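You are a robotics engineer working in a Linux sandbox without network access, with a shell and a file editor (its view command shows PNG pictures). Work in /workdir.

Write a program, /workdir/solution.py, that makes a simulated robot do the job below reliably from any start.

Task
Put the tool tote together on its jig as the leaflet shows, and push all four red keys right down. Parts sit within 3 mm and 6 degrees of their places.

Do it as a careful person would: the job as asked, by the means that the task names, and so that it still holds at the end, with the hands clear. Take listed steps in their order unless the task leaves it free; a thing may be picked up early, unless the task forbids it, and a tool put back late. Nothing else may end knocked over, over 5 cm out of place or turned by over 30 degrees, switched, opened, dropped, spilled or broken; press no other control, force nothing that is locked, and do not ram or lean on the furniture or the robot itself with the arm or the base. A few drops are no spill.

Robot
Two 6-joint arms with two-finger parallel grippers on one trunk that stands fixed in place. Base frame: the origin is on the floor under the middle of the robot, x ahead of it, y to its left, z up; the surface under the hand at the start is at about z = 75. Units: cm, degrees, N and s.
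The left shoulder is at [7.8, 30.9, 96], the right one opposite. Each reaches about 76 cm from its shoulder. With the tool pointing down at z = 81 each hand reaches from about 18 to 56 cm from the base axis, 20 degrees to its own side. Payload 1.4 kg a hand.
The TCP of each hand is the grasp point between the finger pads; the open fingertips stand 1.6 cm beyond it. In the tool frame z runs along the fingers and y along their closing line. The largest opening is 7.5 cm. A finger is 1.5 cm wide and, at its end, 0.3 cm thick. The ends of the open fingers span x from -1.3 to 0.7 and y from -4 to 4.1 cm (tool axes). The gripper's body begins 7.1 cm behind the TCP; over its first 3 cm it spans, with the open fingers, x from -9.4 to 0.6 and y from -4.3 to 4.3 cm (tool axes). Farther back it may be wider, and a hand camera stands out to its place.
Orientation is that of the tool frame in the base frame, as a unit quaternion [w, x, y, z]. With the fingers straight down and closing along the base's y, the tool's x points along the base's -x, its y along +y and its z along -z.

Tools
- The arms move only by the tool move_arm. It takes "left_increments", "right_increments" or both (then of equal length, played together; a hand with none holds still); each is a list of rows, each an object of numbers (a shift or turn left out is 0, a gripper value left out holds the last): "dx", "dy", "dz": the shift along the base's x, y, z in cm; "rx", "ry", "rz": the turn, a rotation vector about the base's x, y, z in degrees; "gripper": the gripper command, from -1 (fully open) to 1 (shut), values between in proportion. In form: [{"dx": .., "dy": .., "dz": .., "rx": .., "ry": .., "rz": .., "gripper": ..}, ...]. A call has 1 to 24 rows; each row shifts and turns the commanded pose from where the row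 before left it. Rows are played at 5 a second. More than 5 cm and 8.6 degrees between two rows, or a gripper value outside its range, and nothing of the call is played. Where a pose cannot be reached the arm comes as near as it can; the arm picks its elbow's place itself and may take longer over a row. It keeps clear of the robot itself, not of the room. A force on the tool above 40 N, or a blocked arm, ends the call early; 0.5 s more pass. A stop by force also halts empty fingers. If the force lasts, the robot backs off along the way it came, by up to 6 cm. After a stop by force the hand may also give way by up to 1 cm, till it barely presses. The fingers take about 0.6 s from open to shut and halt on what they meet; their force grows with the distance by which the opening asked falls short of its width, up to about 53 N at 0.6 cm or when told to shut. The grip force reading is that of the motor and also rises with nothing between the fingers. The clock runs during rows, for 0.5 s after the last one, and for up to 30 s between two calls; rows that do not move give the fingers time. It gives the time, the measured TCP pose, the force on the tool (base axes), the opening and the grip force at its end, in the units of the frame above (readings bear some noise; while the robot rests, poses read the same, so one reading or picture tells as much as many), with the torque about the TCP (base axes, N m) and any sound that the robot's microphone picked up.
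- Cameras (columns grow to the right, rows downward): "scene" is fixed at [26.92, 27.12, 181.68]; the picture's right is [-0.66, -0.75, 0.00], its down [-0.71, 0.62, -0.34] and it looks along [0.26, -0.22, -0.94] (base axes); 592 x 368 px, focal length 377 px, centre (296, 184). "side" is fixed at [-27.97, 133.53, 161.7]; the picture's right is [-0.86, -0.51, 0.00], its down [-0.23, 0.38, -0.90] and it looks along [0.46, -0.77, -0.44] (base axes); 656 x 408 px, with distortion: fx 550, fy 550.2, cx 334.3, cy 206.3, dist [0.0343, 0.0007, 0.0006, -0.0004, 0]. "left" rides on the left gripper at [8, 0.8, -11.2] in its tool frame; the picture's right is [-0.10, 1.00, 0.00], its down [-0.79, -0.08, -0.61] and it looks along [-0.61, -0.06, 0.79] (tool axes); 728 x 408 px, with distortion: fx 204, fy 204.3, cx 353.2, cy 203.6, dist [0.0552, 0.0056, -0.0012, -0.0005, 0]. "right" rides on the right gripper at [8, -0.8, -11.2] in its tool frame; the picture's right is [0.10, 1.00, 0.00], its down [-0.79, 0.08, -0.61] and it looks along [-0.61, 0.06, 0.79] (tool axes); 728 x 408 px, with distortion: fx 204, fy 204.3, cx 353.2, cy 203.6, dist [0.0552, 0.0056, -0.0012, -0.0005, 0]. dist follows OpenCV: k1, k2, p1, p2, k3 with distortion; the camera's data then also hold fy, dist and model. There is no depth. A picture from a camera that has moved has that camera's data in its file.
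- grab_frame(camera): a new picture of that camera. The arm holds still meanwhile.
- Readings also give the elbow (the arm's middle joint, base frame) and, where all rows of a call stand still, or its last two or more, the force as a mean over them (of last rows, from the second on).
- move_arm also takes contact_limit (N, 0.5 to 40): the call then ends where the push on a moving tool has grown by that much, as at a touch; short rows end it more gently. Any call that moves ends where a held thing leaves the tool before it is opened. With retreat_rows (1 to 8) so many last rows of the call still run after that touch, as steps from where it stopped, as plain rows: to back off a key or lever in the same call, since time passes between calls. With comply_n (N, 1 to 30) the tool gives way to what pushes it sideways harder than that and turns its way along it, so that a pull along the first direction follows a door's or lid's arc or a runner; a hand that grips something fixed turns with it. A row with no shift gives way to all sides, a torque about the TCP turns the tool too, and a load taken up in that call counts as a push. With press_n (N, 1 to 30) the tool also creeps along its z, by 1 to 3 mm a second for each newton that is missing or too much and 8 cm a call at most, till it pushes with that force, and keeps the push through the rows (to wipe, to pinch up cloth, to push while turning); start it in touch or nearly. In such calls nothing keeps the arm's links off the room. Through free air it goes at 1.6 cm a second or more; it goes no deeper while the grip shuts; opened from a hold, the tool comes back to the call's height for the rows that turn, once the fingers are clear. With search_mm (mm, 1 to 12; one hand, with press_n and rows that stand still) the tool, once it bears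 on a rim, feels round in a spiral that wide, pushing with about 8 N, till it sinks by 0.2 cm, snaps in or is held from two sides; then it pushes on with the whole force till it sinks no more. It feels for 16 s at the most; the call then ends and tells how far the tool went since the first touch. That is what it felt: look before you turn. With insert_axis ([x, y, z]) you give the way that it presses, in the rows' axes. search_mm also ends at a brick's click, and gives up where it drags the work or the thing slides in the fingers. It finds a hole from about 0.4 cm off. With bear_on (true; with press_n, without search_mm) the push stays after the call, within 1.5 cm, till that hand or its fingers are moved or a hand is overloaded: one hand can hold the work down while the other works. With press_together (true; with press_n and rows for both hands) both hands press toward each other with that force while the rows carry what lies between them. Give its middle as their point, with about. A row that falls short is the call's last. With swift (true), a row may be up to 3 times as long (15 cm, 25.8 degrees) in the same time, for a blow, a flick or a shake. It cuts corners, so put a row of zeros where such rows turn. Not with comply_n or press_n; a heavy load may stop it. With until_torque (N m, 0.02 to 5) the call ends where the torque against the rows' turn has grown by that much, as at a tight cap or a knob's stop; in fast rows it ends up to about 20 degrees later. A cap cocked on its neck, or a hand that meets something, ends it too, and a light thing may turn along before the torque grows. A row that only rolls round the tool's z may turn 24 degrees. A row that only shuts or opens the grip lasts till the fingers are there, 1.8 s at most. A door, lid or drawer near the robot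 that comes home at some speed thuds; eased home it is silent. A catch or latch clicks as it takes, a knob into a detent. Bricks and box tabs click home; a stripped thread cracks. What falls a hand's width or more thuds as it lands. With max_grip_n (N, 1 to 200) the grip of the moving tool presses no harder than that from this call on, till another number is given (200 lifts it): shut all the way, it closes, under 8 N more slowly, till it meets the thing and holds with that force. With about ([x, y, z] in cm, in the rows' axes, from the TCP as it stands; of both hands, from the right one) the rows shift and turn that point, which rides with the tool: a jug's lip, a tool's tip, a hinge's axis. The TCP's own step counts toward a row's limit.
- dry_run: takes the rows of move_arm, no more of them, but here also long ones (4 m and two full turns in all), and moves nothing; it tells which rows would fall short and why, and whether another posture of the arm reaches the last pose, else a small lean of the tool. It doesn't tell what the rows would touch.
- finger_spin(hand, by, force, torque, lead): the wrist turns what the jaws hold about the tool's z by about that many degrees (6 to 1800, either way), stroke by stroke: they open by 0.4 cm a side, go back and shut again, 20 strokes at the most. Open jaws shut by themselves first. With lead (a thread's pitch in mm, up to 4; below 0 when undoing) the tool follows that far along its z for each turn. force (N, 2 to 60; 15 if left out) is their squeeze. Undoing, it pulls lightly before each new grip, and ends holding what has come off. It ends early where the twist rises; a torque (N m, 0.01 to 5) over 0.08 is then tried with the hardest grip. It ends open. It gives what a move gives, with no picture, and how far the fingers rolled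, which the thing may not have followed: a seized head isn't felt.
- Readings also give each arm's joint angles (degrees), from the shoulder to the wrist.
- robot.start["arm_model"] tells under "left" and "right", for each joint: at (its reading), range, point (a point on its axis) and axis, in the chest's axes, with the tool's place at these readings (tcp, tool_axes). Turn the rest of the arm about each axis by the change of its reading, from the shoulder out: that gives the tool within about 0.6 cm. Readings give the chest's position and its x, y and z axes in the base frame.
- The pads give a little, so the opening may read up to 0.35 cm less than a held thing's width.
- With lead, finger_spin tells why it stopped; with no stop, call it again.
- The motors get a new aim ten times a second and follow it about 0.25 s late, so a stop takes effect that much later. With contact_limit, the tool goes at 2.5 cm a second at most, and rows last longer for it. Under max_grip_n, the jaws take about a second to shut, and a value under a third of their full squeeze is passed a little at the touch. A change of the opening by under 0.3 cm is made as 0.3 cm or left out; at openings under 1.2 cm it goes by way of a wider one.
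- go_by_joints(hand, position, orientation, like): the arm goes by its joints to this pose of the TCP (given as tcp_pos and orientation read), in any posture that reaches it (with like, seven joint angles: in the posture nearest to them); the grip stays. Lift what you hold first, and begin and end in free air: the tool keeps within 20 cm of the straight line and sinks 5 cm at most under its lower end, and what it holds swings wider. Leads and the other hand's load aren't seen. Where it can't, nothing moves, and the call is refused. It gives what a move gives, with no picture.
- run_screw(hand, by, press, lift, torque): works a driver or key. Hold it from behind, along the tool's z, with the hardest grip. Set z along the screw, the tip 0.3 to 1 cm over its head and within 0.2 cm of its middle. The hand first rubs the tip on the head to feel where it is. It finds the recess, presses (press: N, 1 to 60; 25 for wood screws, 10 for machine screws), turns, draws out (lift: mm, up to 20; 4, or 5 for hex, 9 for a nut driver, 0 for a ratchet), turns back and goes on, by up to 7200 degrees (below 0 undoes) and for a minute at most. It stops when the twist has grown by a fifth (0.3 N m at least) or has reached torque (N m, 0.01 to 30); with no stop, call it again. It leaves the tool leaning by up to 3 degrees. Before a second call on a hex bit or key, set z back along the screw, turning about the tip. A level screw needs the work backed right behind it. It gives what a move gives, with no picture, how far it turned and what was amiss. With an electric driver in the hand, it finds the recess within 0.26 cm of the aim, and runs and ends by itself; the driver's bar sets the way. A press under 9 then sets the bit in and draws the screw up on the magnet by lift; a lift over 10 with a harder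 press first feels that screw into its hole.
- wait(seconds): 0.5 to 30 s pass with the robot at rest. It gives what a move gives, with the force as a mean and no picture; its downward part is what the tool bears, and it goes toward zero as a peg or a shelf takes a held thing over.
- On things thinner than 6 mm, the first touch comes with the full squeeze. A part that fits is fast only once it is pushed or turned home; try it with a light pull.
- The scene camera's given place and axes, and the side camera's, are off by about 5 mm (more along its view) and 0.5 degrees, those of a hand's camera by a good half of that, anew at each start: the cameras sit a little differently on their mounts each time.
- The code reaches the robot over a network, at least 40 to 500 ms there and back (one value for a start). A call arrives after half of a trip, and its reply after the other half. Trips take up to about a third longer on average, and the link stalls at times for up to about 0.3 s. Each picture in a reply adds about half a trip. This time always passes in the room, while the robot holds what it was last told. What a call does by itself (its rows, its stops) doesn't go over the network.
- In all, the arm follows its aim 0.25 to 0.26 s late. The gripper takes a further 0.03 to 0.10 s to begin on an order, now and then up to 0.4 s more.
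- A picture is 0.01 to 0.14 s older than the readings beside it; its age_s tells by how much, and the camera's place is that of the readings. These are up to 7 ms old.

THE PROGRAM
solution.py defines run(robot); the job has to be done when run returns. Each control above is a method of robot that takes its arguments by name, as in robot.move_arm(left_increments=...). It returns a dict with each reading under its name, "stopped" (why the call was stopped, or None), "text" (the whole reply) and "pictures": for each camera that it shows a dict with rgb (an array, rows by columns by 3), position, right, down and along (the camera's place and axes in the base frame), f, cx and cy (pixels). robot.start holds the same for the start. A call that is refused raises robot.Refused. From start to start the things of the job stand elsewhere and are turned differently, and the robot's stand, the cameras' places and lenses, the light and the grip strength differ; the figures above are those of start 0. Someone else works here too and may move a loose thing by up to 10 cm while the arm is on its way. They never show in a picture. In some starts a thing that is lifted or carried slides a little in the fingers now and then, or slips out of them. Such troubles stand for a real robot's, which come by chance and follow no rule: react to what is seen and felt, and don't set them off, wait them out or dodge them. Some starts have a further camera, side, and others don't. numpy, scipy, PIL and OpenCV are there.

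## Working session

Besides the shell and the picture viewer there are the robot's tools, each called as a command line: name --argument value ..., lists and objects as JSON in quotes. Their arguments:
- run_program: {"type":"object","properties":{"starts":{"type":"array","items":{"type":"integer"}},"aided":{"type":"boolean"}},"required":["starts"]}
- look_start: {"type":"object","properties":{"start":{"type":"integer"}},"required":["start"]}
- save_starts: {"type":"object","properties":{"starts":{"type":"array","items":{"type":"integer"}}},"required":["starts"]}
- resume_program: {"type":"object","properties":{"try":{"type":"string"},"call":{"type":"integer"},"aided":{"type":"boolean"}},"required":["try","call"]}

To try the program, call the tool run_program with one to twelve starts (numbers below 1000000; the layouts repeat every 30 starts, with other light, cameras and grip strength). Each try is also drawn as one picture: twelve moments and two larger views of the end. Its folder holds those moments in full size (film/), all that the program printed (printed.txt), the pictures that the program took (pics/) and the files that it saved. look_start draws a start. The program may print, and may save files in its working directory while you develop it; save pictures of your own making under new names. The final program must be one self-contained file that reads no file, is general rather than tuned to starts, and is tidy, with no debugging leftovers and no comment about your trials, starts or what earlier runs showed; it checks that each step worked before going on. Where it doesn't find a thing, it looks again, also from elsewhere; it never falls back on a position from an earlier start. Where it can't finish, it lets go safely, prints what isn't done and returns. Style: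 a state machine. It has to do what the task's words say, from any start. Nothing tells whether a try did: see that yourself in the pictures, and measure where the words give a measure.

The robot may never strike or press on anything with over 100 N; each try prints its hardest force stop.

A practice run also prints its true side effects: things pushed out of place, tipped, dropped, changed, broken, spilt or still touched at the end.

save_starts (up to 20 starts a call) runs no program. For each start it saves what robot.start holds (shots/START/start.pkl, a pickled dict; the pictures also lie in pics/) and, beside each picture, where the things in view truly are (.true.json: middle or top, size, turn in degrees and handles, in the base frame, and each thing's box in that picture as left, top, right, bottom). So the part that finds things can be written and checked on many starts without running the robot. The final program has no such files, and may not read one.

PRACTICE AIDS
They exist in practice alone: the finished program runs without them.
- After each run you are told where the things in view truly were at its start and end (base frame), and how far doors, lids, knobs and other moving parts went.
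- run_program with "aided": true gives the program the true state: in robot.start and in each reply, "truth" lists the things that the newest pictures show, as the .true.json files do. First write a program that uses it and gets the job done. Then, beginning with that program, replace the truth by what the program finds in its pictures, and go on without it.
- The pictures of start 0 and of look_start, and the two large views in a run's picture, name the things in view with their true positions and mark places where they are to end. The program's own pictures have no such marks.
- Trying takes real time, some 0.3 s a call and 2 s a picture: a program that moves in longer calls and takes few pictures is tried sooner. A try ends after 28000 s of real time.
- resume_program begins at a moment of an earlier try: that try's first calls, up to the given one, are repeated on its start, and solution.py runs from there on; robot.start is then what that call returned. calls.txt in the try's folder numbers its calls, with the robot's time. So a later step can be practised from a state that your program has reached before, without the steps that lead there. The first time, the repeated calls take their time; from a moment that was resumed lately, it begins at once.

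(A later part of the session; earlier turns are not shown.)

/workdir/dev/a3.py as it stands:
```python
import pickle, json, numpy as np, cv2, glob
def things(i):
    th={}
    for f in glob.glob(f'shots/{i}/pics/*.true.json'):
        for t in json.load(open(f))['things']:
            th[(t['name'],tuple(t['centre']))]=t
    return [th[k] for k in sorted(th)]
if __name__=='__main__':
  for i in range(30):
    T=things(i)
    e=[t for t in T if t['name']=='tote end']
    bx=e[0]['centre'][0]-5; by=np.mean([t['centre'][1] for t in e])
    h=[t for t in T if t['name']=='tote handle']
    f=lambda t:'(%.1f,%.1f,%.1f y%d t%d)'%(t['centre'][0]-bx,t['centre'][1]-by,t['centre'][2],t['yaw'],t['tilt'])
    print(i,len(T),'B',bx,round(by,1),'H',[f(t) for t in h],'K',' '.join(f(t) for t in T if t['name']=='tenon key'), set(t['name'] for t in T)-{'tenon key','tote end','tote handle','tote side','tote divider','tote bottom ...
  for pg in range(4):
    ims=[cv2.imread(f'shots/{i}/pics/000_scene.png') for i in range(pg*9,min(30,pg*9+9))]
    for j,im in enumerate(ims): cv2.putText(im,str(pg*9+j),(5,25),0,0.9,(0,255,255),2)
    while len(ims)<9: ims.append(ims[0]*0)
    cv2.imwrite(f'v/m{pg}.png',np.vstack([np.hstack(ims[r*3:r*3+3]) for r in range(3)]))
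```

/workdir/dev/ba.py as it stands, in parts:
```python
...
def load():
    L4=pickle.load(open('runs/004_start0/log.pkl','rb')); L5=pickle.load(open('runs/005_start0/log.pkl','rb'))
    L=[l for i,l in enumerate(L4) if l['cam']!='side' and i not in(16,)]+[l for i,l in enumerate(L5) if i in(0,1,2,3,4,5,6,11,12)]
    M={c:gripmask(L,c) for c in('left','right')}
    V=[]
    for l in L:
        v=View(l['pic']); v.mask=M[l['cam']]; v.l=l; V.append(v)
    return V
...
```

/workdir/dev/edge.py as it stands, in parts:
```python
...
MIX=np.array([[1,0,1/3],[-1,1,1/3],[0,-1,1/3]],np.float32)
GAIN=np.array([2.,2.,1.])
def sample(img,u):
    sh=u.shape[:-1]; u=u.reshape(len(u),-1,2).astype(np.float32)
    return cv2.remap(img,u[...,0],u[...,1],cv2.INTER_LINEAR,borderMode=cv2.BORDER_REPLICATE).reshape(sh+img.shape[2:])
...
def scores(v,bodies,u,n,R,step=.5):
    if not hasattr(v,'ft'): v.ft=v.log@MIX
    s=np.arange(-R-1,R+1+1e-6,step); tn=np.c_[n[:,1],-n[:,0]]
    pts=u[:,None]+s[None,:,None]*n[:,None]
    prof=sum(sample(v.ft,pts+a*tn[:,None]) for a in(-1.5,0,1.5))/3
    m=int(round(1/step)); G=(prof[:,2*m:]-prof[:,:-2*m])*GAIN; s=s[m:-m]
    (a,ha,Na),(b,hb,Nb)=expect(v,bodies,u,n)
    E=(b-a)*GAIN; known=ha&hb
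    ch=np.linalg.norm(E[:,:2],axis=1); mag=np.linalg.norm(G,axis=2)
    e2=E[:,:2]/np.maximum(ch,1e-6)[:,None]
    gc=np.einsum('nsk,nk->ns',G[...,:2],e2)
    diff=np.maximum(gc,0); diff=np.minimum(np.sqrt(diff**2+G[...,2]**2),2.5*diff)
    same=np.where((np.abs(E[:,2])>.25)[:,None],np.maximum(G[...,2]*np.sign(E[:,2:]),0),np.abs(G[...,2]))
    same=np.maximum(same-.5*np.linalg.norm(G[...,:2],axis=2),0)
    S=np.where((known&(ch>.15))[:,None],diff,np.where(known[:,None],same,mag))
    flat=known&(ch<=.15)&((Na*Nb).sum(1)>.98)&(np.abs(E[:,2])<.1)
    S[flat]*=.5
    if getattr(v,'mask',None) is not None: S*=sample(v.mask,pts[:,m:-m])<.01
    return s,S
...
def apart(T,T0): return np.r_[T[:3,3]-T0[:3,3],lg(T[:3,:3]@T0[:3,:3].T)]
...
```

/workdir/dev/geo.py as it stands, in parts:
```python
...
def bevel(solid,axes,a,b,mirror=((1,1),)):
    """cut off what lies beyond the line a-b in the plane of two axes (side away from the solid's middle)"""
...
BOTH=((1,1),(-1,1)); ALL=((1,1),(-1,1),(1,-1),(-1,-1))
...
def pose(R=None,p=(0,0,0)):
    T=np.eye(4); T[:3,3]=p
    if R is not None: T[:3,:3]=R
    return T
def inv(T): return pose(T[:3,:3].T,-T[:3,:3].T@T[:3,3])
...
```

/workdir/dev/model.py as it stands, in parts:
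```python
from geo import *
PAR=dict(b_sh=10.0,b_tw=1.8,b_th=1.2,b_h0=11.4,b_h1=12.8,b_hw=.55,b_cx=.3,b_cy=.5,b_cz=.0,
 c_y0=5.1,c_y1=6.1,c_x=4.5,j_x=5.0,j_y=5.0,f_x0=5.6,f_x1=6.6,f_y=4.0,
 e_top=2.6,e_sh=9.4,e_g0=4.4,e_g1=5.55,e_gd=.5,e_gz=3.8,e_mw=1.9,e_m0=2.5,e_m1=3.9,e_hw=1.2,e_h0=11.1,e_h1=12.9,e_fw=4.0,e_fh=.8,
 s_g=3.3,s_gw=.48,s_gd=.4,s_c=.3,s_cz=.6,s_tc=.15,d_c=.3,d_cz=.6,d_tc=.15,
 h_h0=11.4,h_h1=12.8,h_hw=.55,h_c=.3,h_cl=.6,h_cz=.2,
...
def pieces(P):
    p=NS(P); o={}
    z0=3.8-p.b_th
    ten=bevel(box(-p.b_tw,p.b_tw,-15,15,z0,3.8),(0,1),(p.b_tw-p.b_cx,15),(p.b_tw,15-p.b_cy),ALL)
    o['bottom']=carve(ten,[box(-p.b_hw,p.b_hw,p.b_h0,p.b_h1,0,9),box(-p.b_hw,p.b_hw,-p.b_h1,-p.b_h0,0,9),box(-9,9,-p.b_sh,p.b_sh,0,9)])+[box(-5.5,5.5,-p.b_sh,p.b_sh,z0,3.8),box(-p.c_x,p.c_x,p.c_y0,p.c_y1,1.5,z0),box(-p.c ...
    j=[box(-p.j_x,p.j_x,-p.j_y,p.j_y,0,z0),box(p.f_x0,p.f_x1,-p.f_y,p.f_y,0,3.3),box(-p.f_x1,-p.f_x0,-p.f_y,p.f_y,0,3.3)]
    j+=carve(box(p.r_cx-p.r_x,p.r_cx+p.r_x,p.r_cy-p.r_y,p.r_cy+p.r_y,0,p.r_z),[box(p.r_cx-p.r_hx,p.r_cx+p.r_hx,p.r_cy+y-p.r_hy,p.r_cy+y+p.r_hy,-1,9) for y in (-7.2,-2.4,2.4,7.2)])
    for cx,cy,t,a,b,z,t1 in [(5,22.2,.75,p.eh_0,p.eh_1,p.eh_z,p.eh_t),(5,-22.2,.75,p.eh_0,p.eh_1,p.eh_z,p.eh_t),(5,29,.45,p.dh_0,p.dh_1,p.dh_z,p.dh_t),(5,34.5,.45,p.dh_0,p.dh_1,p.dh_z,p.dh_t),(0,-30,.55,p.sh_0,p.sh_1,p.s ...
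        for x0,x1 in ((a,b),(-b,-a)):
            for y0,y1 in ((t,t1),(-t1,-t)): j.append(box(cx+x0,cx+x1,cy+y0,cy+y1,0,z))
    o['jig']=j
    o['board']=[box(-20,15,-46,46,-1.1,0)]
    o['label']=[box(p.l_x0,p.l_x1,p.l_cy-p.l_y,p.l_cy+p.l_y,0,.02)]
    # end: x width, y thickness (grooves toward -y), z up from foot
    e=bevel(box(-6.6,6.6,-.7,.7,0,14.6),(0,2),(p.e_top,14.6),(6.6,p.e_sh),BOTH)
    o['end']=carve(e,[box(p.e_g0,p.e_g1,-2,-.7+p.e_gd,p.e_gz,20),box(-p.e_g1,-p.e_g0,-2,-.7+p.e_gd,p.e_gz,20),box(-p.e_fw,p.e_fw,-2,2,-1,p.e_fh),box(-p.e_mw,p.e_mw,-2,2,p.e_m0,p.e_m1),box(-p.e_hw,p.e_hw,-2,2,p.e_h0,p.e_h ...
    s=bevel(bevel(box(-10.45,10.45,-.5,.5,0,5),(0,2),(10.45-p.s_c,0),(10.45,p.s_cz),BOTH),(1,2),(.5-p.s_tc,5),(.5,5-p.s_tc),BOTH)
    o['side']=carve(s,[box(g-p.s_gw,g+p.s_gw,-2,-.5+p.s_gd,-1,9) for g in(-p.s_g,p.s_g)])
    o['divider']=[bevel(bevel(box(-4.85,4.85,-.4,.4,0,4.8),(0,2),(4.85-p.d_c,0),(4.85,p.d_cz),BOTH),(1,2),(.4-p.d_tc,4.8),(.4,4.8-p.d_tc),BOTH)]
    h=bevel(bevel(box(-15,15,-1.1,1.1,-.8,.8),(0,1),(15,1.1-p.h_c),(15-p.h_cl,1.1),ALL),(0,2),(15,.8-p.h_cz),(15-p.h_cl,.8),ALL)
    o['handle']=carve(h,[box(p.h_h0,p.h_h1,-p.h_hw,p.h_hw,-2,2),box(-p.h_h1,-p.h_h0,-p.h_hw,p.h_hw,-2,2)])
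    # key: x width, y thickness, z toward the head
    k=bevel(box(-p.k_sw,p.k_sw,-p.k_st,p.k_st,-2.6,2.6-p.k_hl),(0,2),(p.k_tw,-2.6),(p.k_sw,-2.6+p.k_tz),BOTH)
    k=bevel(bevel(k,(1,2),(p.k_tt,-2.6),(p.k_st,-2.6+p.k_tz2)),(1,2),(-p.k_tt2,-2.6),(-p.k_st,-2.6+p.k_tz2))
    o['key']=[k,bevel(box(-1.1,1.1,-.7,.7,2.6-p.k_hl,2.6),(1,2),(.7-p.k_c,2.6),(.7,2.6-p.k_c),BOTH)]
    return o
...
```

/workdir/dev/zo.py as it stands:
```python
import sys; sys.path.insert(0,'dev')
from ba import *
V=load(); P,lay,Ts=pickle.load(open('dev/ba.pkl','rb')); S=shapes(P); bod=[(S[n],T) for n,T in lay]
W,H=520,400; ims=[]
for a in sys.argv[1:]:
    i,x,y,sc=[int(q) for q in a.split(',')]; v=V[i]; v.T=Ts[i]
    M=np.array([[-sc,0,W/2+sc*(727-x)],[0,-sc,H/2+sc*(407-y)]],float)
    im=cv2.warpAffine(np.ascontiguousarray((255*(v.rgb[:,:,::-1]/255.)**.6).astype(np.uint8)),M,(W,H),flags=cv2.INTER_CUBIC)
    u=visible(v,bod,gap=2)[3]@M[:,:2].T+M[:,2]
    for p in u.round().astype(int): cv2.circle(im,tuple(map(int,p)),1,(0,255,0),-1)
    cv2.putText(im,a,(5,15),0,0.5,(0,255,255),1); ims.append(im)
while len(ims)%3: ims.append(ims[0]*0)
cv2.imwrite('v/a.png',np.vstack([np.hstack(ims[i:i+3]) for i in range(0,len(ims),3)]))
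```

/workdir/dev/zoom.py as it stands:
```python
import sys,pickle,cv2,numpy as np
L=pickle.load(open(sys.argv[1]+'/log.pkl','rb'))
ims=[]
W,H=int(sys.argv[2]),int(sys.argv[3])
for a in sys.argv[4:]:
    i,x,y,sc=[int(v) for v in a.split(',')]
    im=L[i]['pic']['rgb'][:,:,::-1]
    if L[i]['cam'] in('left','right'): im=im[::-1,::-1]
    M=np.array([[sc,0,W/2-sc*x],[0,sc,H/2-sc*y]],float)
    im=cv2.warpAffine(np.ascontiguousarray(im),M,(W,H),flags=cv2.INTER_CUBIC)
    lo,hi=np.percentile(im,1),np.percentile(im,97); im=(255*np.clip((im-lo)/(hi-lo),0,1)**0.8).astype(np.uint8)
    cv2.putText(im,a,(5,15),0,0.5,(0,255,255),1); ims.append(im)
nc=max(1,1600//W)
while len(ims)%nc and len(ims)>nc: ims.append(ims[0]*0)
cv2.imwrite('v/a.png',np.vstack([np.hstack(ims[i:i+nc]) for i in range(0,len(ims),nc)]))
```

View /workdir/v/a.png

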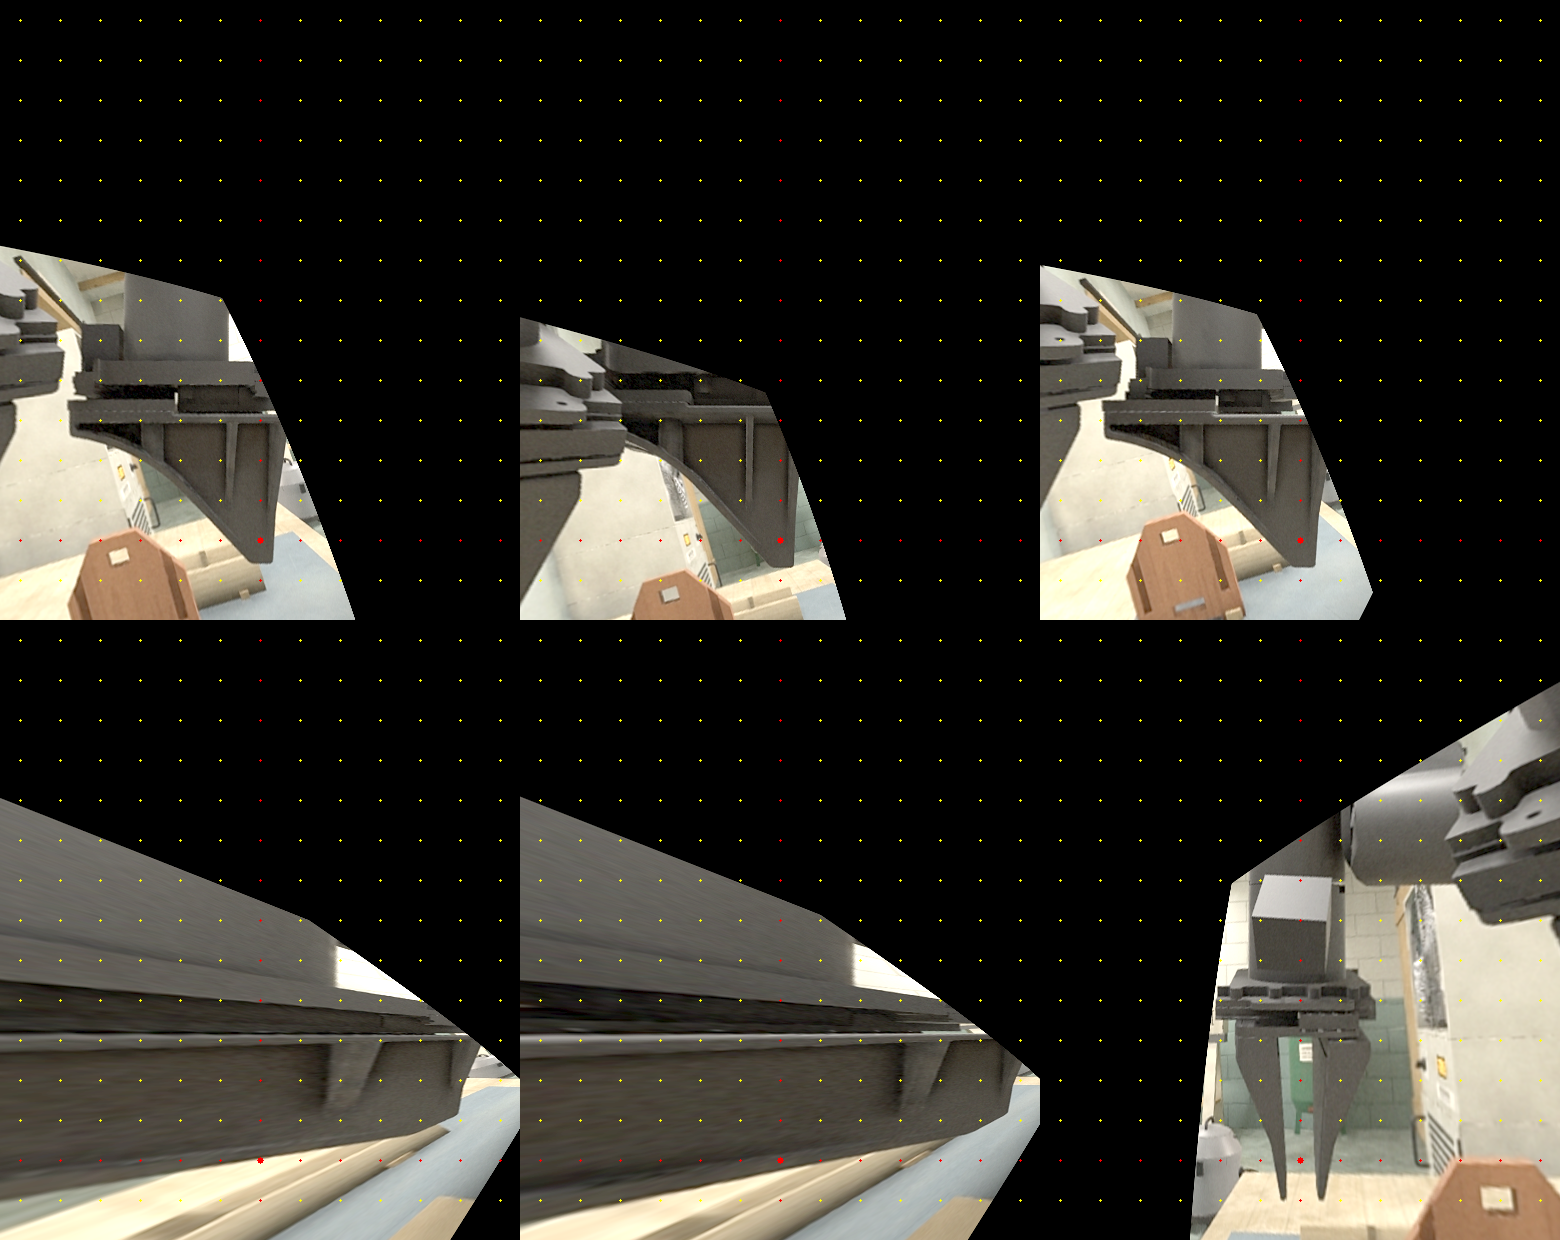

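```bash
cd /workdir; python3 -c "
import pickle
L=pickle.load(open('runs/007_start0/log.pkl','rb'))
for i in (6,10):
  r=L[i]['read']; print(r['stopped'],[l for l in r['text'].split('\n') if not l.startswith(('left_','chest'))])
L=pickle.load(open('runs/003_start0/log.pkl','rb')); print(L[-1].keys())
"; python3 dev/zoom.py runs/006_start0 520 520 9,345,205,5 15,375,190,4 17,350,170,4; cp v/a.png v/b.png; python3 dev/zoom.py runs/004_start0 520 520 1,340,150,2 5,340,170,2 21,380,130,2;  python3 -c "
import cv2,numpy as np; cv2.imwrite('v/a.png',np.vstack([cv2.imread('v/b.png'),cv2.imread('v/a.png')]))"
```

```text
None ['t: 15.2', 'right_tcp_pos: [44.06, -9.84, 94.01]', 'right_orientation: [0.131, -0.028, 0.991, 0.003]', 'right_force: [1.8, 0.2, 0.3]', 'right_ft_torque: [-0.03, -0.02, 0.0]', 'right_width: 1.55', 'right_grasp_force: 0.0', 'right_joint angles: [28.0, 32.1, 0.0, 71.7, 62.5, 96.3, 24.0]', 'right_elbow: [20.1, -22.51, 118.4]', 'right hand out of reach, approached as far as the arm can: row 1 (row 1: the arm would meet the other arm; short by 0.2 cm and 3.0 degrees)', "right joints allow a turn about the tool's z of: [90.0, 0.0]"]
None ['t: 23.4', 'right_tcp_pos: [43.98, -16.04, 94.06]', 'right_orientation: [0.044, 0.754, 0.648, -0.098]', 'right_force: [-2.2, -0.1, -0.6]', 'right_ft_torque: [-0.02, -0.02, 0.02]', 'right_width: 1.52', 'right_grasp_force: 0.0', 'right_joint angles: [18.4, 34.2, 0.0, 68.0, 86.4, 98.9, 117.6]', 'right_elbow: [22.0, -24.71, 117.81]', 'right hand out of reach, approached as far as the arm can: row 4 (row 4: joint 4, 6 at its end (1 is at the shoulder); short by 0.2 cm and 4.0 degrees)', "right joints allow a turn about the tool's z of: [0.0, -20.0]"]
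dict_keys(['stopped', 'text', 'taken', 'pictures'])
```

View /workdir/v/a.png

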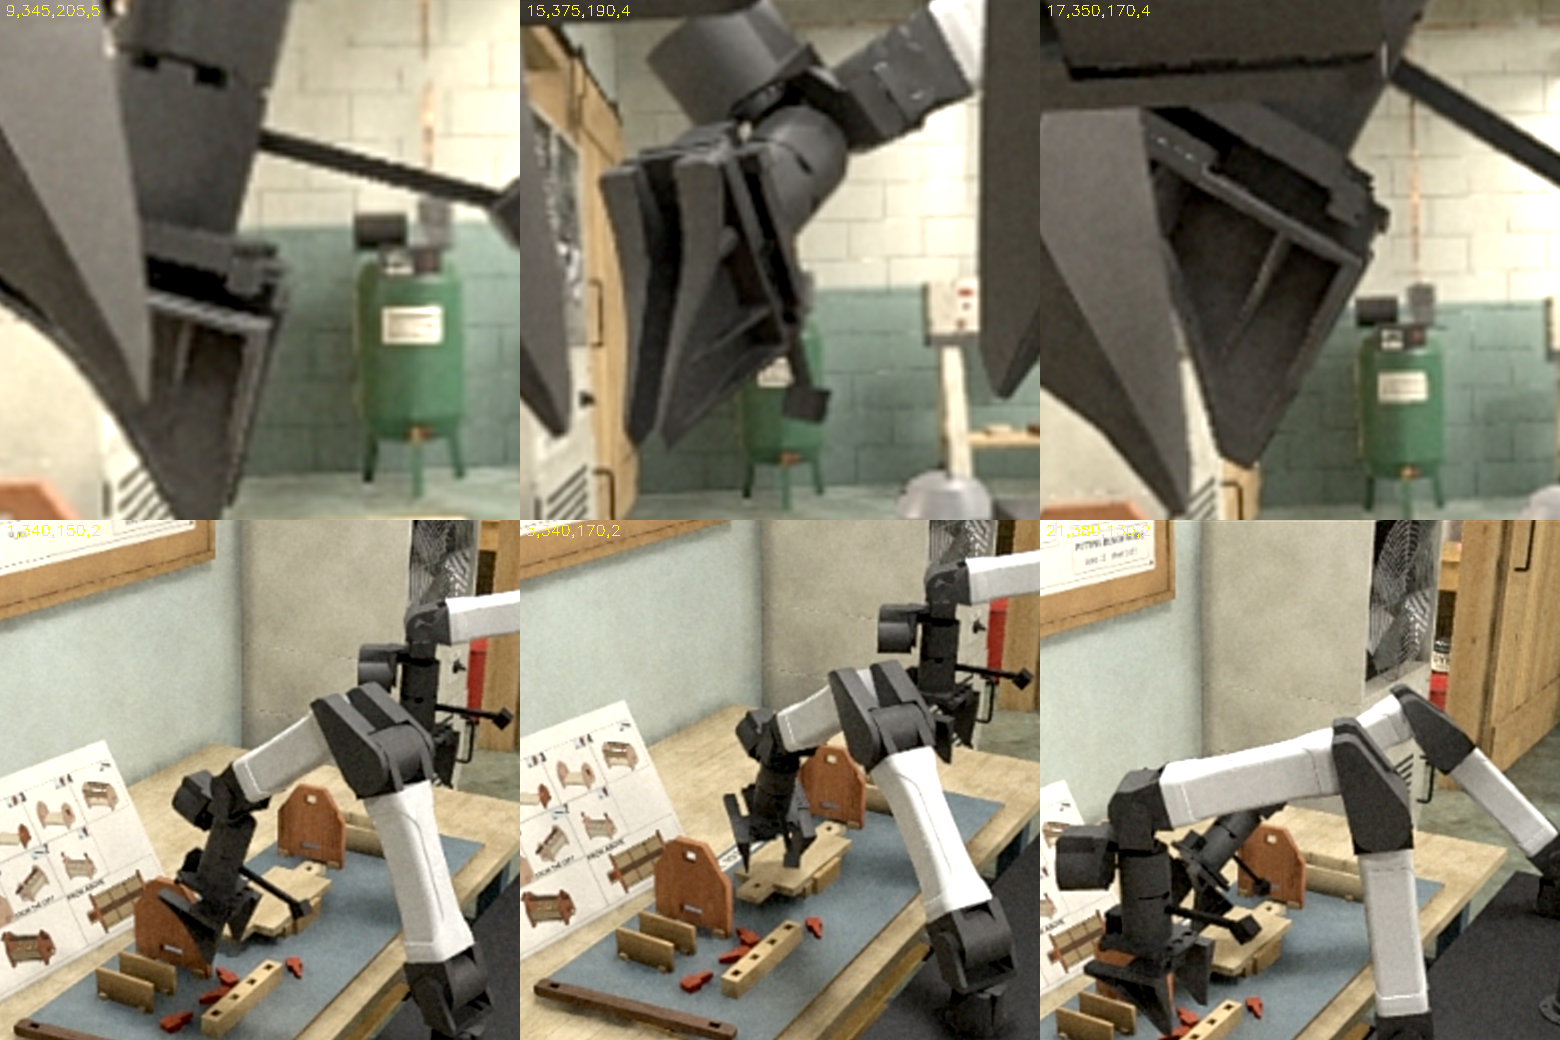

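```bash
cd /workdir; python3 - <<'E'
import re
s=open('dev/model.py').read()
s=s.replace("(p.b_tw-p.b_cx,15),(p.b_tw,15-p.b_cy),ALL)\n","(p.b_tw-p.b_cx,15),(p.b_tw,15-p.b_cy),ALL)\n    ten=bevel(bevel(ten,(1,2),(15,3.8-p.b_tz),(15-p.b_cy,3.8),BOTH),(1,2),(15,z0+p.b_tz),(15-p.b_cy,z0),BOTH)\n")
s=s.replace("b_cz=.0,","b_tz=.22,d_t1=.2,d_t2=.3,s_t2=.25,")
s=s.replace("(1,2),(.5-p.s_tc,5),(.5,5-p.s_tc),BOTH)","(1,2),(.5-p.s_tc,5),(.5,5-p.s_t2))")
s=s.replace("(1,2),(.4-p.d_tc,4.8),(.4,4.8-p.d_tc),BOTH)]","(0,2),(4.85-p.d_t1,4.8),(4.85,4.8-p.d_t2),BOTH)]").replace(",d_tc=.15","")
open('dev/model.py','w').write(s)
s=open('dev/edge.py').read()
s=s.replace("    prof=sum(sample(v.ft,pts+a*tn[:,None]) for a in(-1.5,0,1.5))/3\n    m=int(round(1/step)); G=(prof[:,2*m:]-prof[:,:-2*m])*GAIN; s=s[m:-m]\n",
"""    prof=sum(sample(v.ft,pts+a*tn[:,None]) for a in(-1.5,0,1.5))/3
    m=int(round(1/step)); level=cv2.GaussianBlur(prof,(0,1),3*m) if R>6 else prof.mean(1,keepdims=True)
    G=((prof[:,2*m:]-prof[:,:-2*m])/(level[:,m:-m] if R>6 else level))@MIX*GAIN; s=s[m:-m]
""").replace("v.ft=v.log@MIX","v.ft=cv2.GaussianBlur(v.rgb.astype(np.float32)+12,(0,0),.6)")
open('dev/edge.py','w').write(s)
E
export OMP_NUM_THREADS=1; python3 dev/ba2.py "[(6,2),(4,1.5),(4,1.2),(3,.8),(3,.6),(3,.6)]" s_tc=.25 j_y=6 j_x=5 c_y0=6.1 c_y1=7.1 c_x=4.5 sh_0=5.4 sh_1=6.6 | tail -14| head -4; python3 dev/zo.py 3,400,270,4 15,440,280,3 24,370,320,2 13,385,330,3 16,370,330,2 20,335,335,4
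```

```text
3 0.6 0.723 {'left': array([-0.11863629, -0.22476919,  0.07502891]), 'right': array([ 0.18339567, -0.25754695,  0.27417707])}
b_sh=9.99 b_tw=2.01 b_th=1.37 b_h0=11.30 b_h1=12.89 b_hw=0.51 b_cx=0.22 b_cy=0.30 b_tz=0.20 d_t1=0.15? d_t2=0.26? s_t2=0.12 c_y0=6.18? c_y1=7.23? c_x=4.69? j_x=5.54 j_y=5.94 f_x0=5.65 f_x1=6.57 f_y=3.95 e_top=2.58 e_sh=9.00 e_g0=4.49 e_g1=5.55 e_gd=0.50 e_gz=3.73 e_mw=2.05 e_m0=2.36 e_m1=3.84 e_hw=1.15 e_h0=11.37 e_h1=13.09 e_fw=3.64 e_fh=1.01 s_g=3.49 s_gw=0.42 s_gd=0.39 s_c=0.16? s_cz=0.42? s_tc=0.05 d_c=0.19? d_cz=0.16 h_h0=11.34 h_h1=12.95 h_hw=0.53 h_c=0.25 h_cl=0.46? h_cz=0.22? k_hl=2.38 k_sw=0.50 k_st=0.68 k_tz=1.19 k_tw=0.19 k_tt=0.37 k_tt2=0.38 k_c=0.26 k_tz2=1.21? r_x=1.30 r_y=8.99 r_z=2.99 r_hx=0.58 r_hy=0.78 r_cy=26.50 r_cx=-10.03 l_x0=10.99 l_x1=14.10 l_y=10.02 l_cy=-0.01 eh_0=4.23 eh_1=6.18 eh_z=1.37 eh_t=1.23 dh_0=2.93 dh_1=4.06 dh_z=0.98 dh_t=0.94 sh_0=5.45? sh_1=6.68? sh_z=1.05? sh_t=1.14
bottom [ 0.   -0.01 -0.  ] [ 0.  -0.1  0. ]
end [0.   0.01 0.  ] [ 0. -0.  0.]
```

View /workdir/v/a.png

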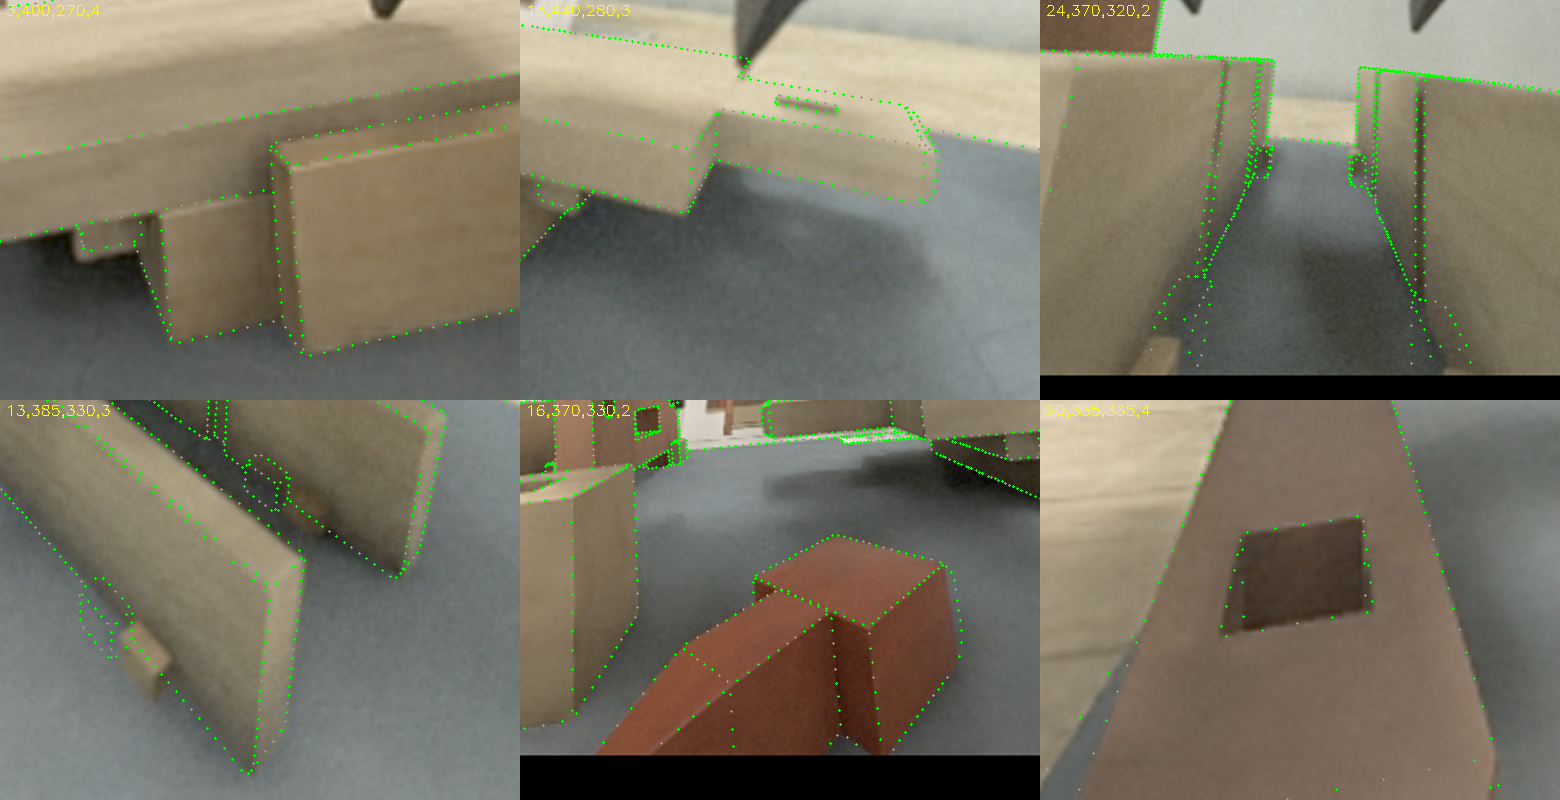

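```bash
cd /workdir
cat > dev/a6.py <<'E'
import sys; sys.path.insert(0,'dev')
from ba import *
from scipy.optimize import least_squares
V=load(); P,lay,Ts=pickle.load(open('dev/ba.pkl','rb'))
st=pickle.load(open('shots/0/start.pkl','rb'))
for h in ('left','right'):
    K=Kin(st,h); D_=[]
    for v,T in zip(V,Ts):
        if v.l['cam']!=h: continue
        rd=v.l['read']; tool=pose(q2R(rd[h+'_orientation']),rd[h+'_tcp_pos']); q=np.radians(rd[h+'_joint angles'])[[0,1,3,4,5,6]]
        p,R,Pj,A=K.fk(q,True); c=v.read[:3,3]
        J=np.vstack([np.cross(A,c-Pj).T,A.T])
        e=apart(T,v.read); m=inv(tool)@v.read
        ms=[(.6,(Pj[1]+Pj[2])/2,2),(.9,(Pj[2]+Pj[3])/2,3),(.4,Pj[4],4),(.8,(Pj[5]*.7+p*.3),6)]
        tau=np.array([sum(m_*9.8*np.cross(x-Pj[j],[0,0,-1])@A[j]/100 for m_,x,n in ms if j<n) for j in range(6)])
        Rt=tool[:3,:3]; r=c-tool[:3,3]
        M=np.zeros((6,6)); M[:3,:3]=Rt; M[3:,3:]=Rt
        D_.append((J,e,tau,M,q))
    W=np.r_[[1/.03]*3,[1/np.radians(.1)]*3]
    for name,f,sd in [('joint',lambda J,tau,M:J,[.05]*6),('mount',lambda J,tau,M:M,[1]*3+[.05]*3),('joint+mount',lambda J,tau,M:np.c_[J,M],[.05]*6+[.3]*3+[.006]*3),('joint+mount+sag',lambda J,tau,M:np.c_[J,M,(J*tau)[:,1:]],[.05]*6+[.3]*3+[.006]*3+[.01]*5),('joint+bigmount+sag+base',lambda J,tau,M:np.c_[J,M,(J*tau)[:,1:],np.eye(6)],[.05]*6+[.5]*3+[.05]*3+[.01]*5+[.3]*3+[.01]*3)]:
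        A=np.vstack([f(J,tau,M)*W[:,None] for J,e,tau,M,q in D_]); y=np.concatenate([e*W for J,e,tau,M,q in D_])
        x=np.linalg.solve(A.T@A+np.diag(1/np.array(sd)**2),A.T@y); r=((y-A@x).reshape(-1,6)/W)
        print(h,name,'rms',r.std(0)[:3].round(2),np.degrees(r.std(0)[3:]).round(2),'x',np.where(np.array(sd)<.1,np.degrees(x),x).round(2))
        if name=='joint+mount+sag':
            for (J,e,tau,M,q),ri in zip(D_,r): print('   ',np.degrees(q).round(0),np.degrees(np.linalg.solve(J,ri)).round(2),tau[3:].round(2))
E
python3 dev/a6.py
```

```text
left joint rms [0.22 0.3  0.23] [0.48 1.1  0.2 ] x [ 0.16  1.3  -1.66  2.09  1.41  1.12]
left mount rms [0.2  0.27 0.22] [0.8  1.17 0.3 ] x [-0.04 -0.24  0.17 -1.14  2.04 -1.15]
left joint+mount rms [0.16 0.23 0.18] [0.4  1.01 0.21] x [-0.07  0.76 -0.58  1.39  0.99  1.01 -0.38 -0.1   0.2  -0.38  0.61  0.07]
left joint+mount+sag rms [0.15 0.23 0.17] [0.4  1.01 0.19] x [-0.07  0.22 -0.43  1.38  1.    1.01 -0.37 -0.1   0.27 -0.36  0.5   0.07
  0.06 -0.05  0.3   0.49  0.02]
    [ 15.  23. 104.  34.  95.  15.] [ 0.08 -0.1   0.13 -0.04  0.13  0.34] [ 0.53 -0.02 -0.  ]
    [32. 42. 85. 43. 92. 12.] [-0.07 -0.17 -0.08  0.35  0.54  0.04] [ 0.3 -0.   0. ]
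    [ 30.  42.  81.  28.  83. -13.] [-0.23  0.3  -0.58  0.74  0.14 -0.19] [ 0.76  0.04 -0.  ]
    [ 44.  37.  99.   4. 113.  26.] [-0.15 -0.    0.56 -0.68  0.17 -0.43] [ 0.96 -0.14 -0.  ]
    [ -2.  41.  78.  46.  53. -67.] [ 0.13  1.17 -2.33  1.8  -0.05  0.11] [0.46 0.27 0.  ]
    [ 8. 34. 92. 24. 94.  7.] [ 0.1   0.02 -0.2   0.18 -0.1   0.37] [ 0.77 -0.02 -0.  ]
    [-8. 36. 92. 36. 88. -8.] [ 0.31  0.04 -0.5   0.56 -0.2   0.66] [ 0.43  0.01 -0.  ]
    [ 39.  56.  63.   9.  69. -16.] [-0.26  0.76 -1.42  1.52 -0.19 -0.42] [ 1.17  0.11 -0.  ]
    [-24.   9.  96.  76.  90. -25.] [ 0.43  0.05  0.02 -0.02 -0.56  0.61] [ 0.05 -0.04 -0.  ]
    [ 39.  32. 124. -27. 122.  24.] [-0.1   0.22  0.44 -1.15 -0.09 -0.52] [ 1.13 -0.17 -0.  ]
    [ 35.  31. 127. -36.  82.  -5.] [-0.41  0.24 -0.05  0.19 -0.45 -0.32] [ 1.26  0.04 -0.  ]
    [ 29.  30. 117.  -9.  51. -35.] [ 0.48 -2.84  4.21 -4.2   2.05 -0.84] [ 0.97  0.24 -0.  ]
    [ 28.  47.  88. -10.  92.   1.] [-0.11  0.25 -0.2  -0.09 -0.22 -0.12] [ 1.22 -0.01 -0.  ]
    [-11.  18. 151. -48.  80.  -6.] [ 0.42  0.62 -0.13 -0.51 -0.06  0.96] [ 1.28  0.05 -0.  ]
    [-21.  26. 121.  33.  30. -91.] [ 0.4   0.94 -1.26  0.83 -0.22  0.42] [0.14 0.45 0.  ]
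    [  8.  38. 109. -26. 101.   6.] [ 0.16  0.23 -0.26 -0.01 -0.21  0.45] [ 1.28 -0.05 -0.  ]
left joint+bigmount+sag+base rms [0.13 0.06 0.16] [0.29 0.93 0.22] x [ 0.45 -1.51  1.04  1.74  1.34  3.14 -0.22  0.26  0.27 -0.28  1.    2.16
  0.13 -0.07  0.25  0.88  0.03  0.89  0.13 -0.13 -0.59 -0.99  0.41]
right joint rms [0.08 0.06 0.05] [0.21 0.15 0.13] x [ 0.62 -0.07 -0.15  0.26  2.02  1.37]
right mount rms [0.1  0.09 0.07] [0.42 0.63 0.18] x [-0.07  0.43 -0.05  1.5  -0.01  0.96]
right joint+mount rms [0.04 0.05 0.05] [0.15 0.11 0.14] x [ 0.87 -0.14  0.21 -0.22  2.2   1.51 -0.11 -0.17 -0.05 -0.02  0.28  0.1 ]
right joint+mount+sag rms [0.04 0.05 0.03] [0.14 0.11 0.12] x [ 0.82 -1.05  0.97 -0.02  2.15  1.46 -0.07 -0.14  0.1   0.01  0.13  0.09
  0.1  -0.19  0.18  1.15  0.01]
    [ 32.  46.  74.  15.  66. -22.] [ 0.01  0.1  -0.19  0.19  0.17 -0.17] [1.05 0.14 0.  ]
    [28. 38. 84. 29. 94.  7.] [ 0.04  0.1  -0.14 -0.01 -0.02 -0.19] [ 0.77 -0.02 -0.  ]
    [17. 33. 94. 27. 93.  6.] [ 0.05  0.07 -0.12 -0.05  0.   -0.02] [ 0.67 -0.02  0.  ]
    [-13.  32.  91.  32.  85. -12.] [ 0.03 -0.06  0.17 -0.07 -0.2   0.13] [0.66 0.03 0.  ]
    [ -9.  21. 111.  24. 109.  37.] [ 0.06 -0.06  0.16 -0.04 -0.02  0.19] [ 0.65 -0.12 -0.  ]
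    [ 12.  26.  89.  37. 112.  37.] [-0.06 -0.12  0.09 -0.01 -0.03 -0.15] [ 0.73 -0.15 -0.  ]
    [ 22.  20. 132. -20.  92.   2.] [ 0.08  0.01 -0.12  0.08  0.3   0.04] [ 1.12 -0.01 -0.  ]
    [-13.  32. 109. -11.  80.  -8.] [-0.03  0.03 -0.12  0.34 -0.08 -0.  ] [1.14 0.05 0.  ]
    [-16.  26. 138. -49.  75.  -7.] [-0.14  0.07  0.14 -0.4  -0.09  0.23] [1.32 0.06 0.  ]
right joint+bigmount+sag+base rms [0.01 0.03 0.03] [0.07 0.08 0.1 ] x [ 0.67 -1.21  0.43  0.26  2.29  0.21 -0.14  0.07  0.03 -0.04  0.29  1.15
  0.1  -0.1   0.33  0.44  0.01  0.01  0.18 -0.21  0.23 -0.32  0.04]
```

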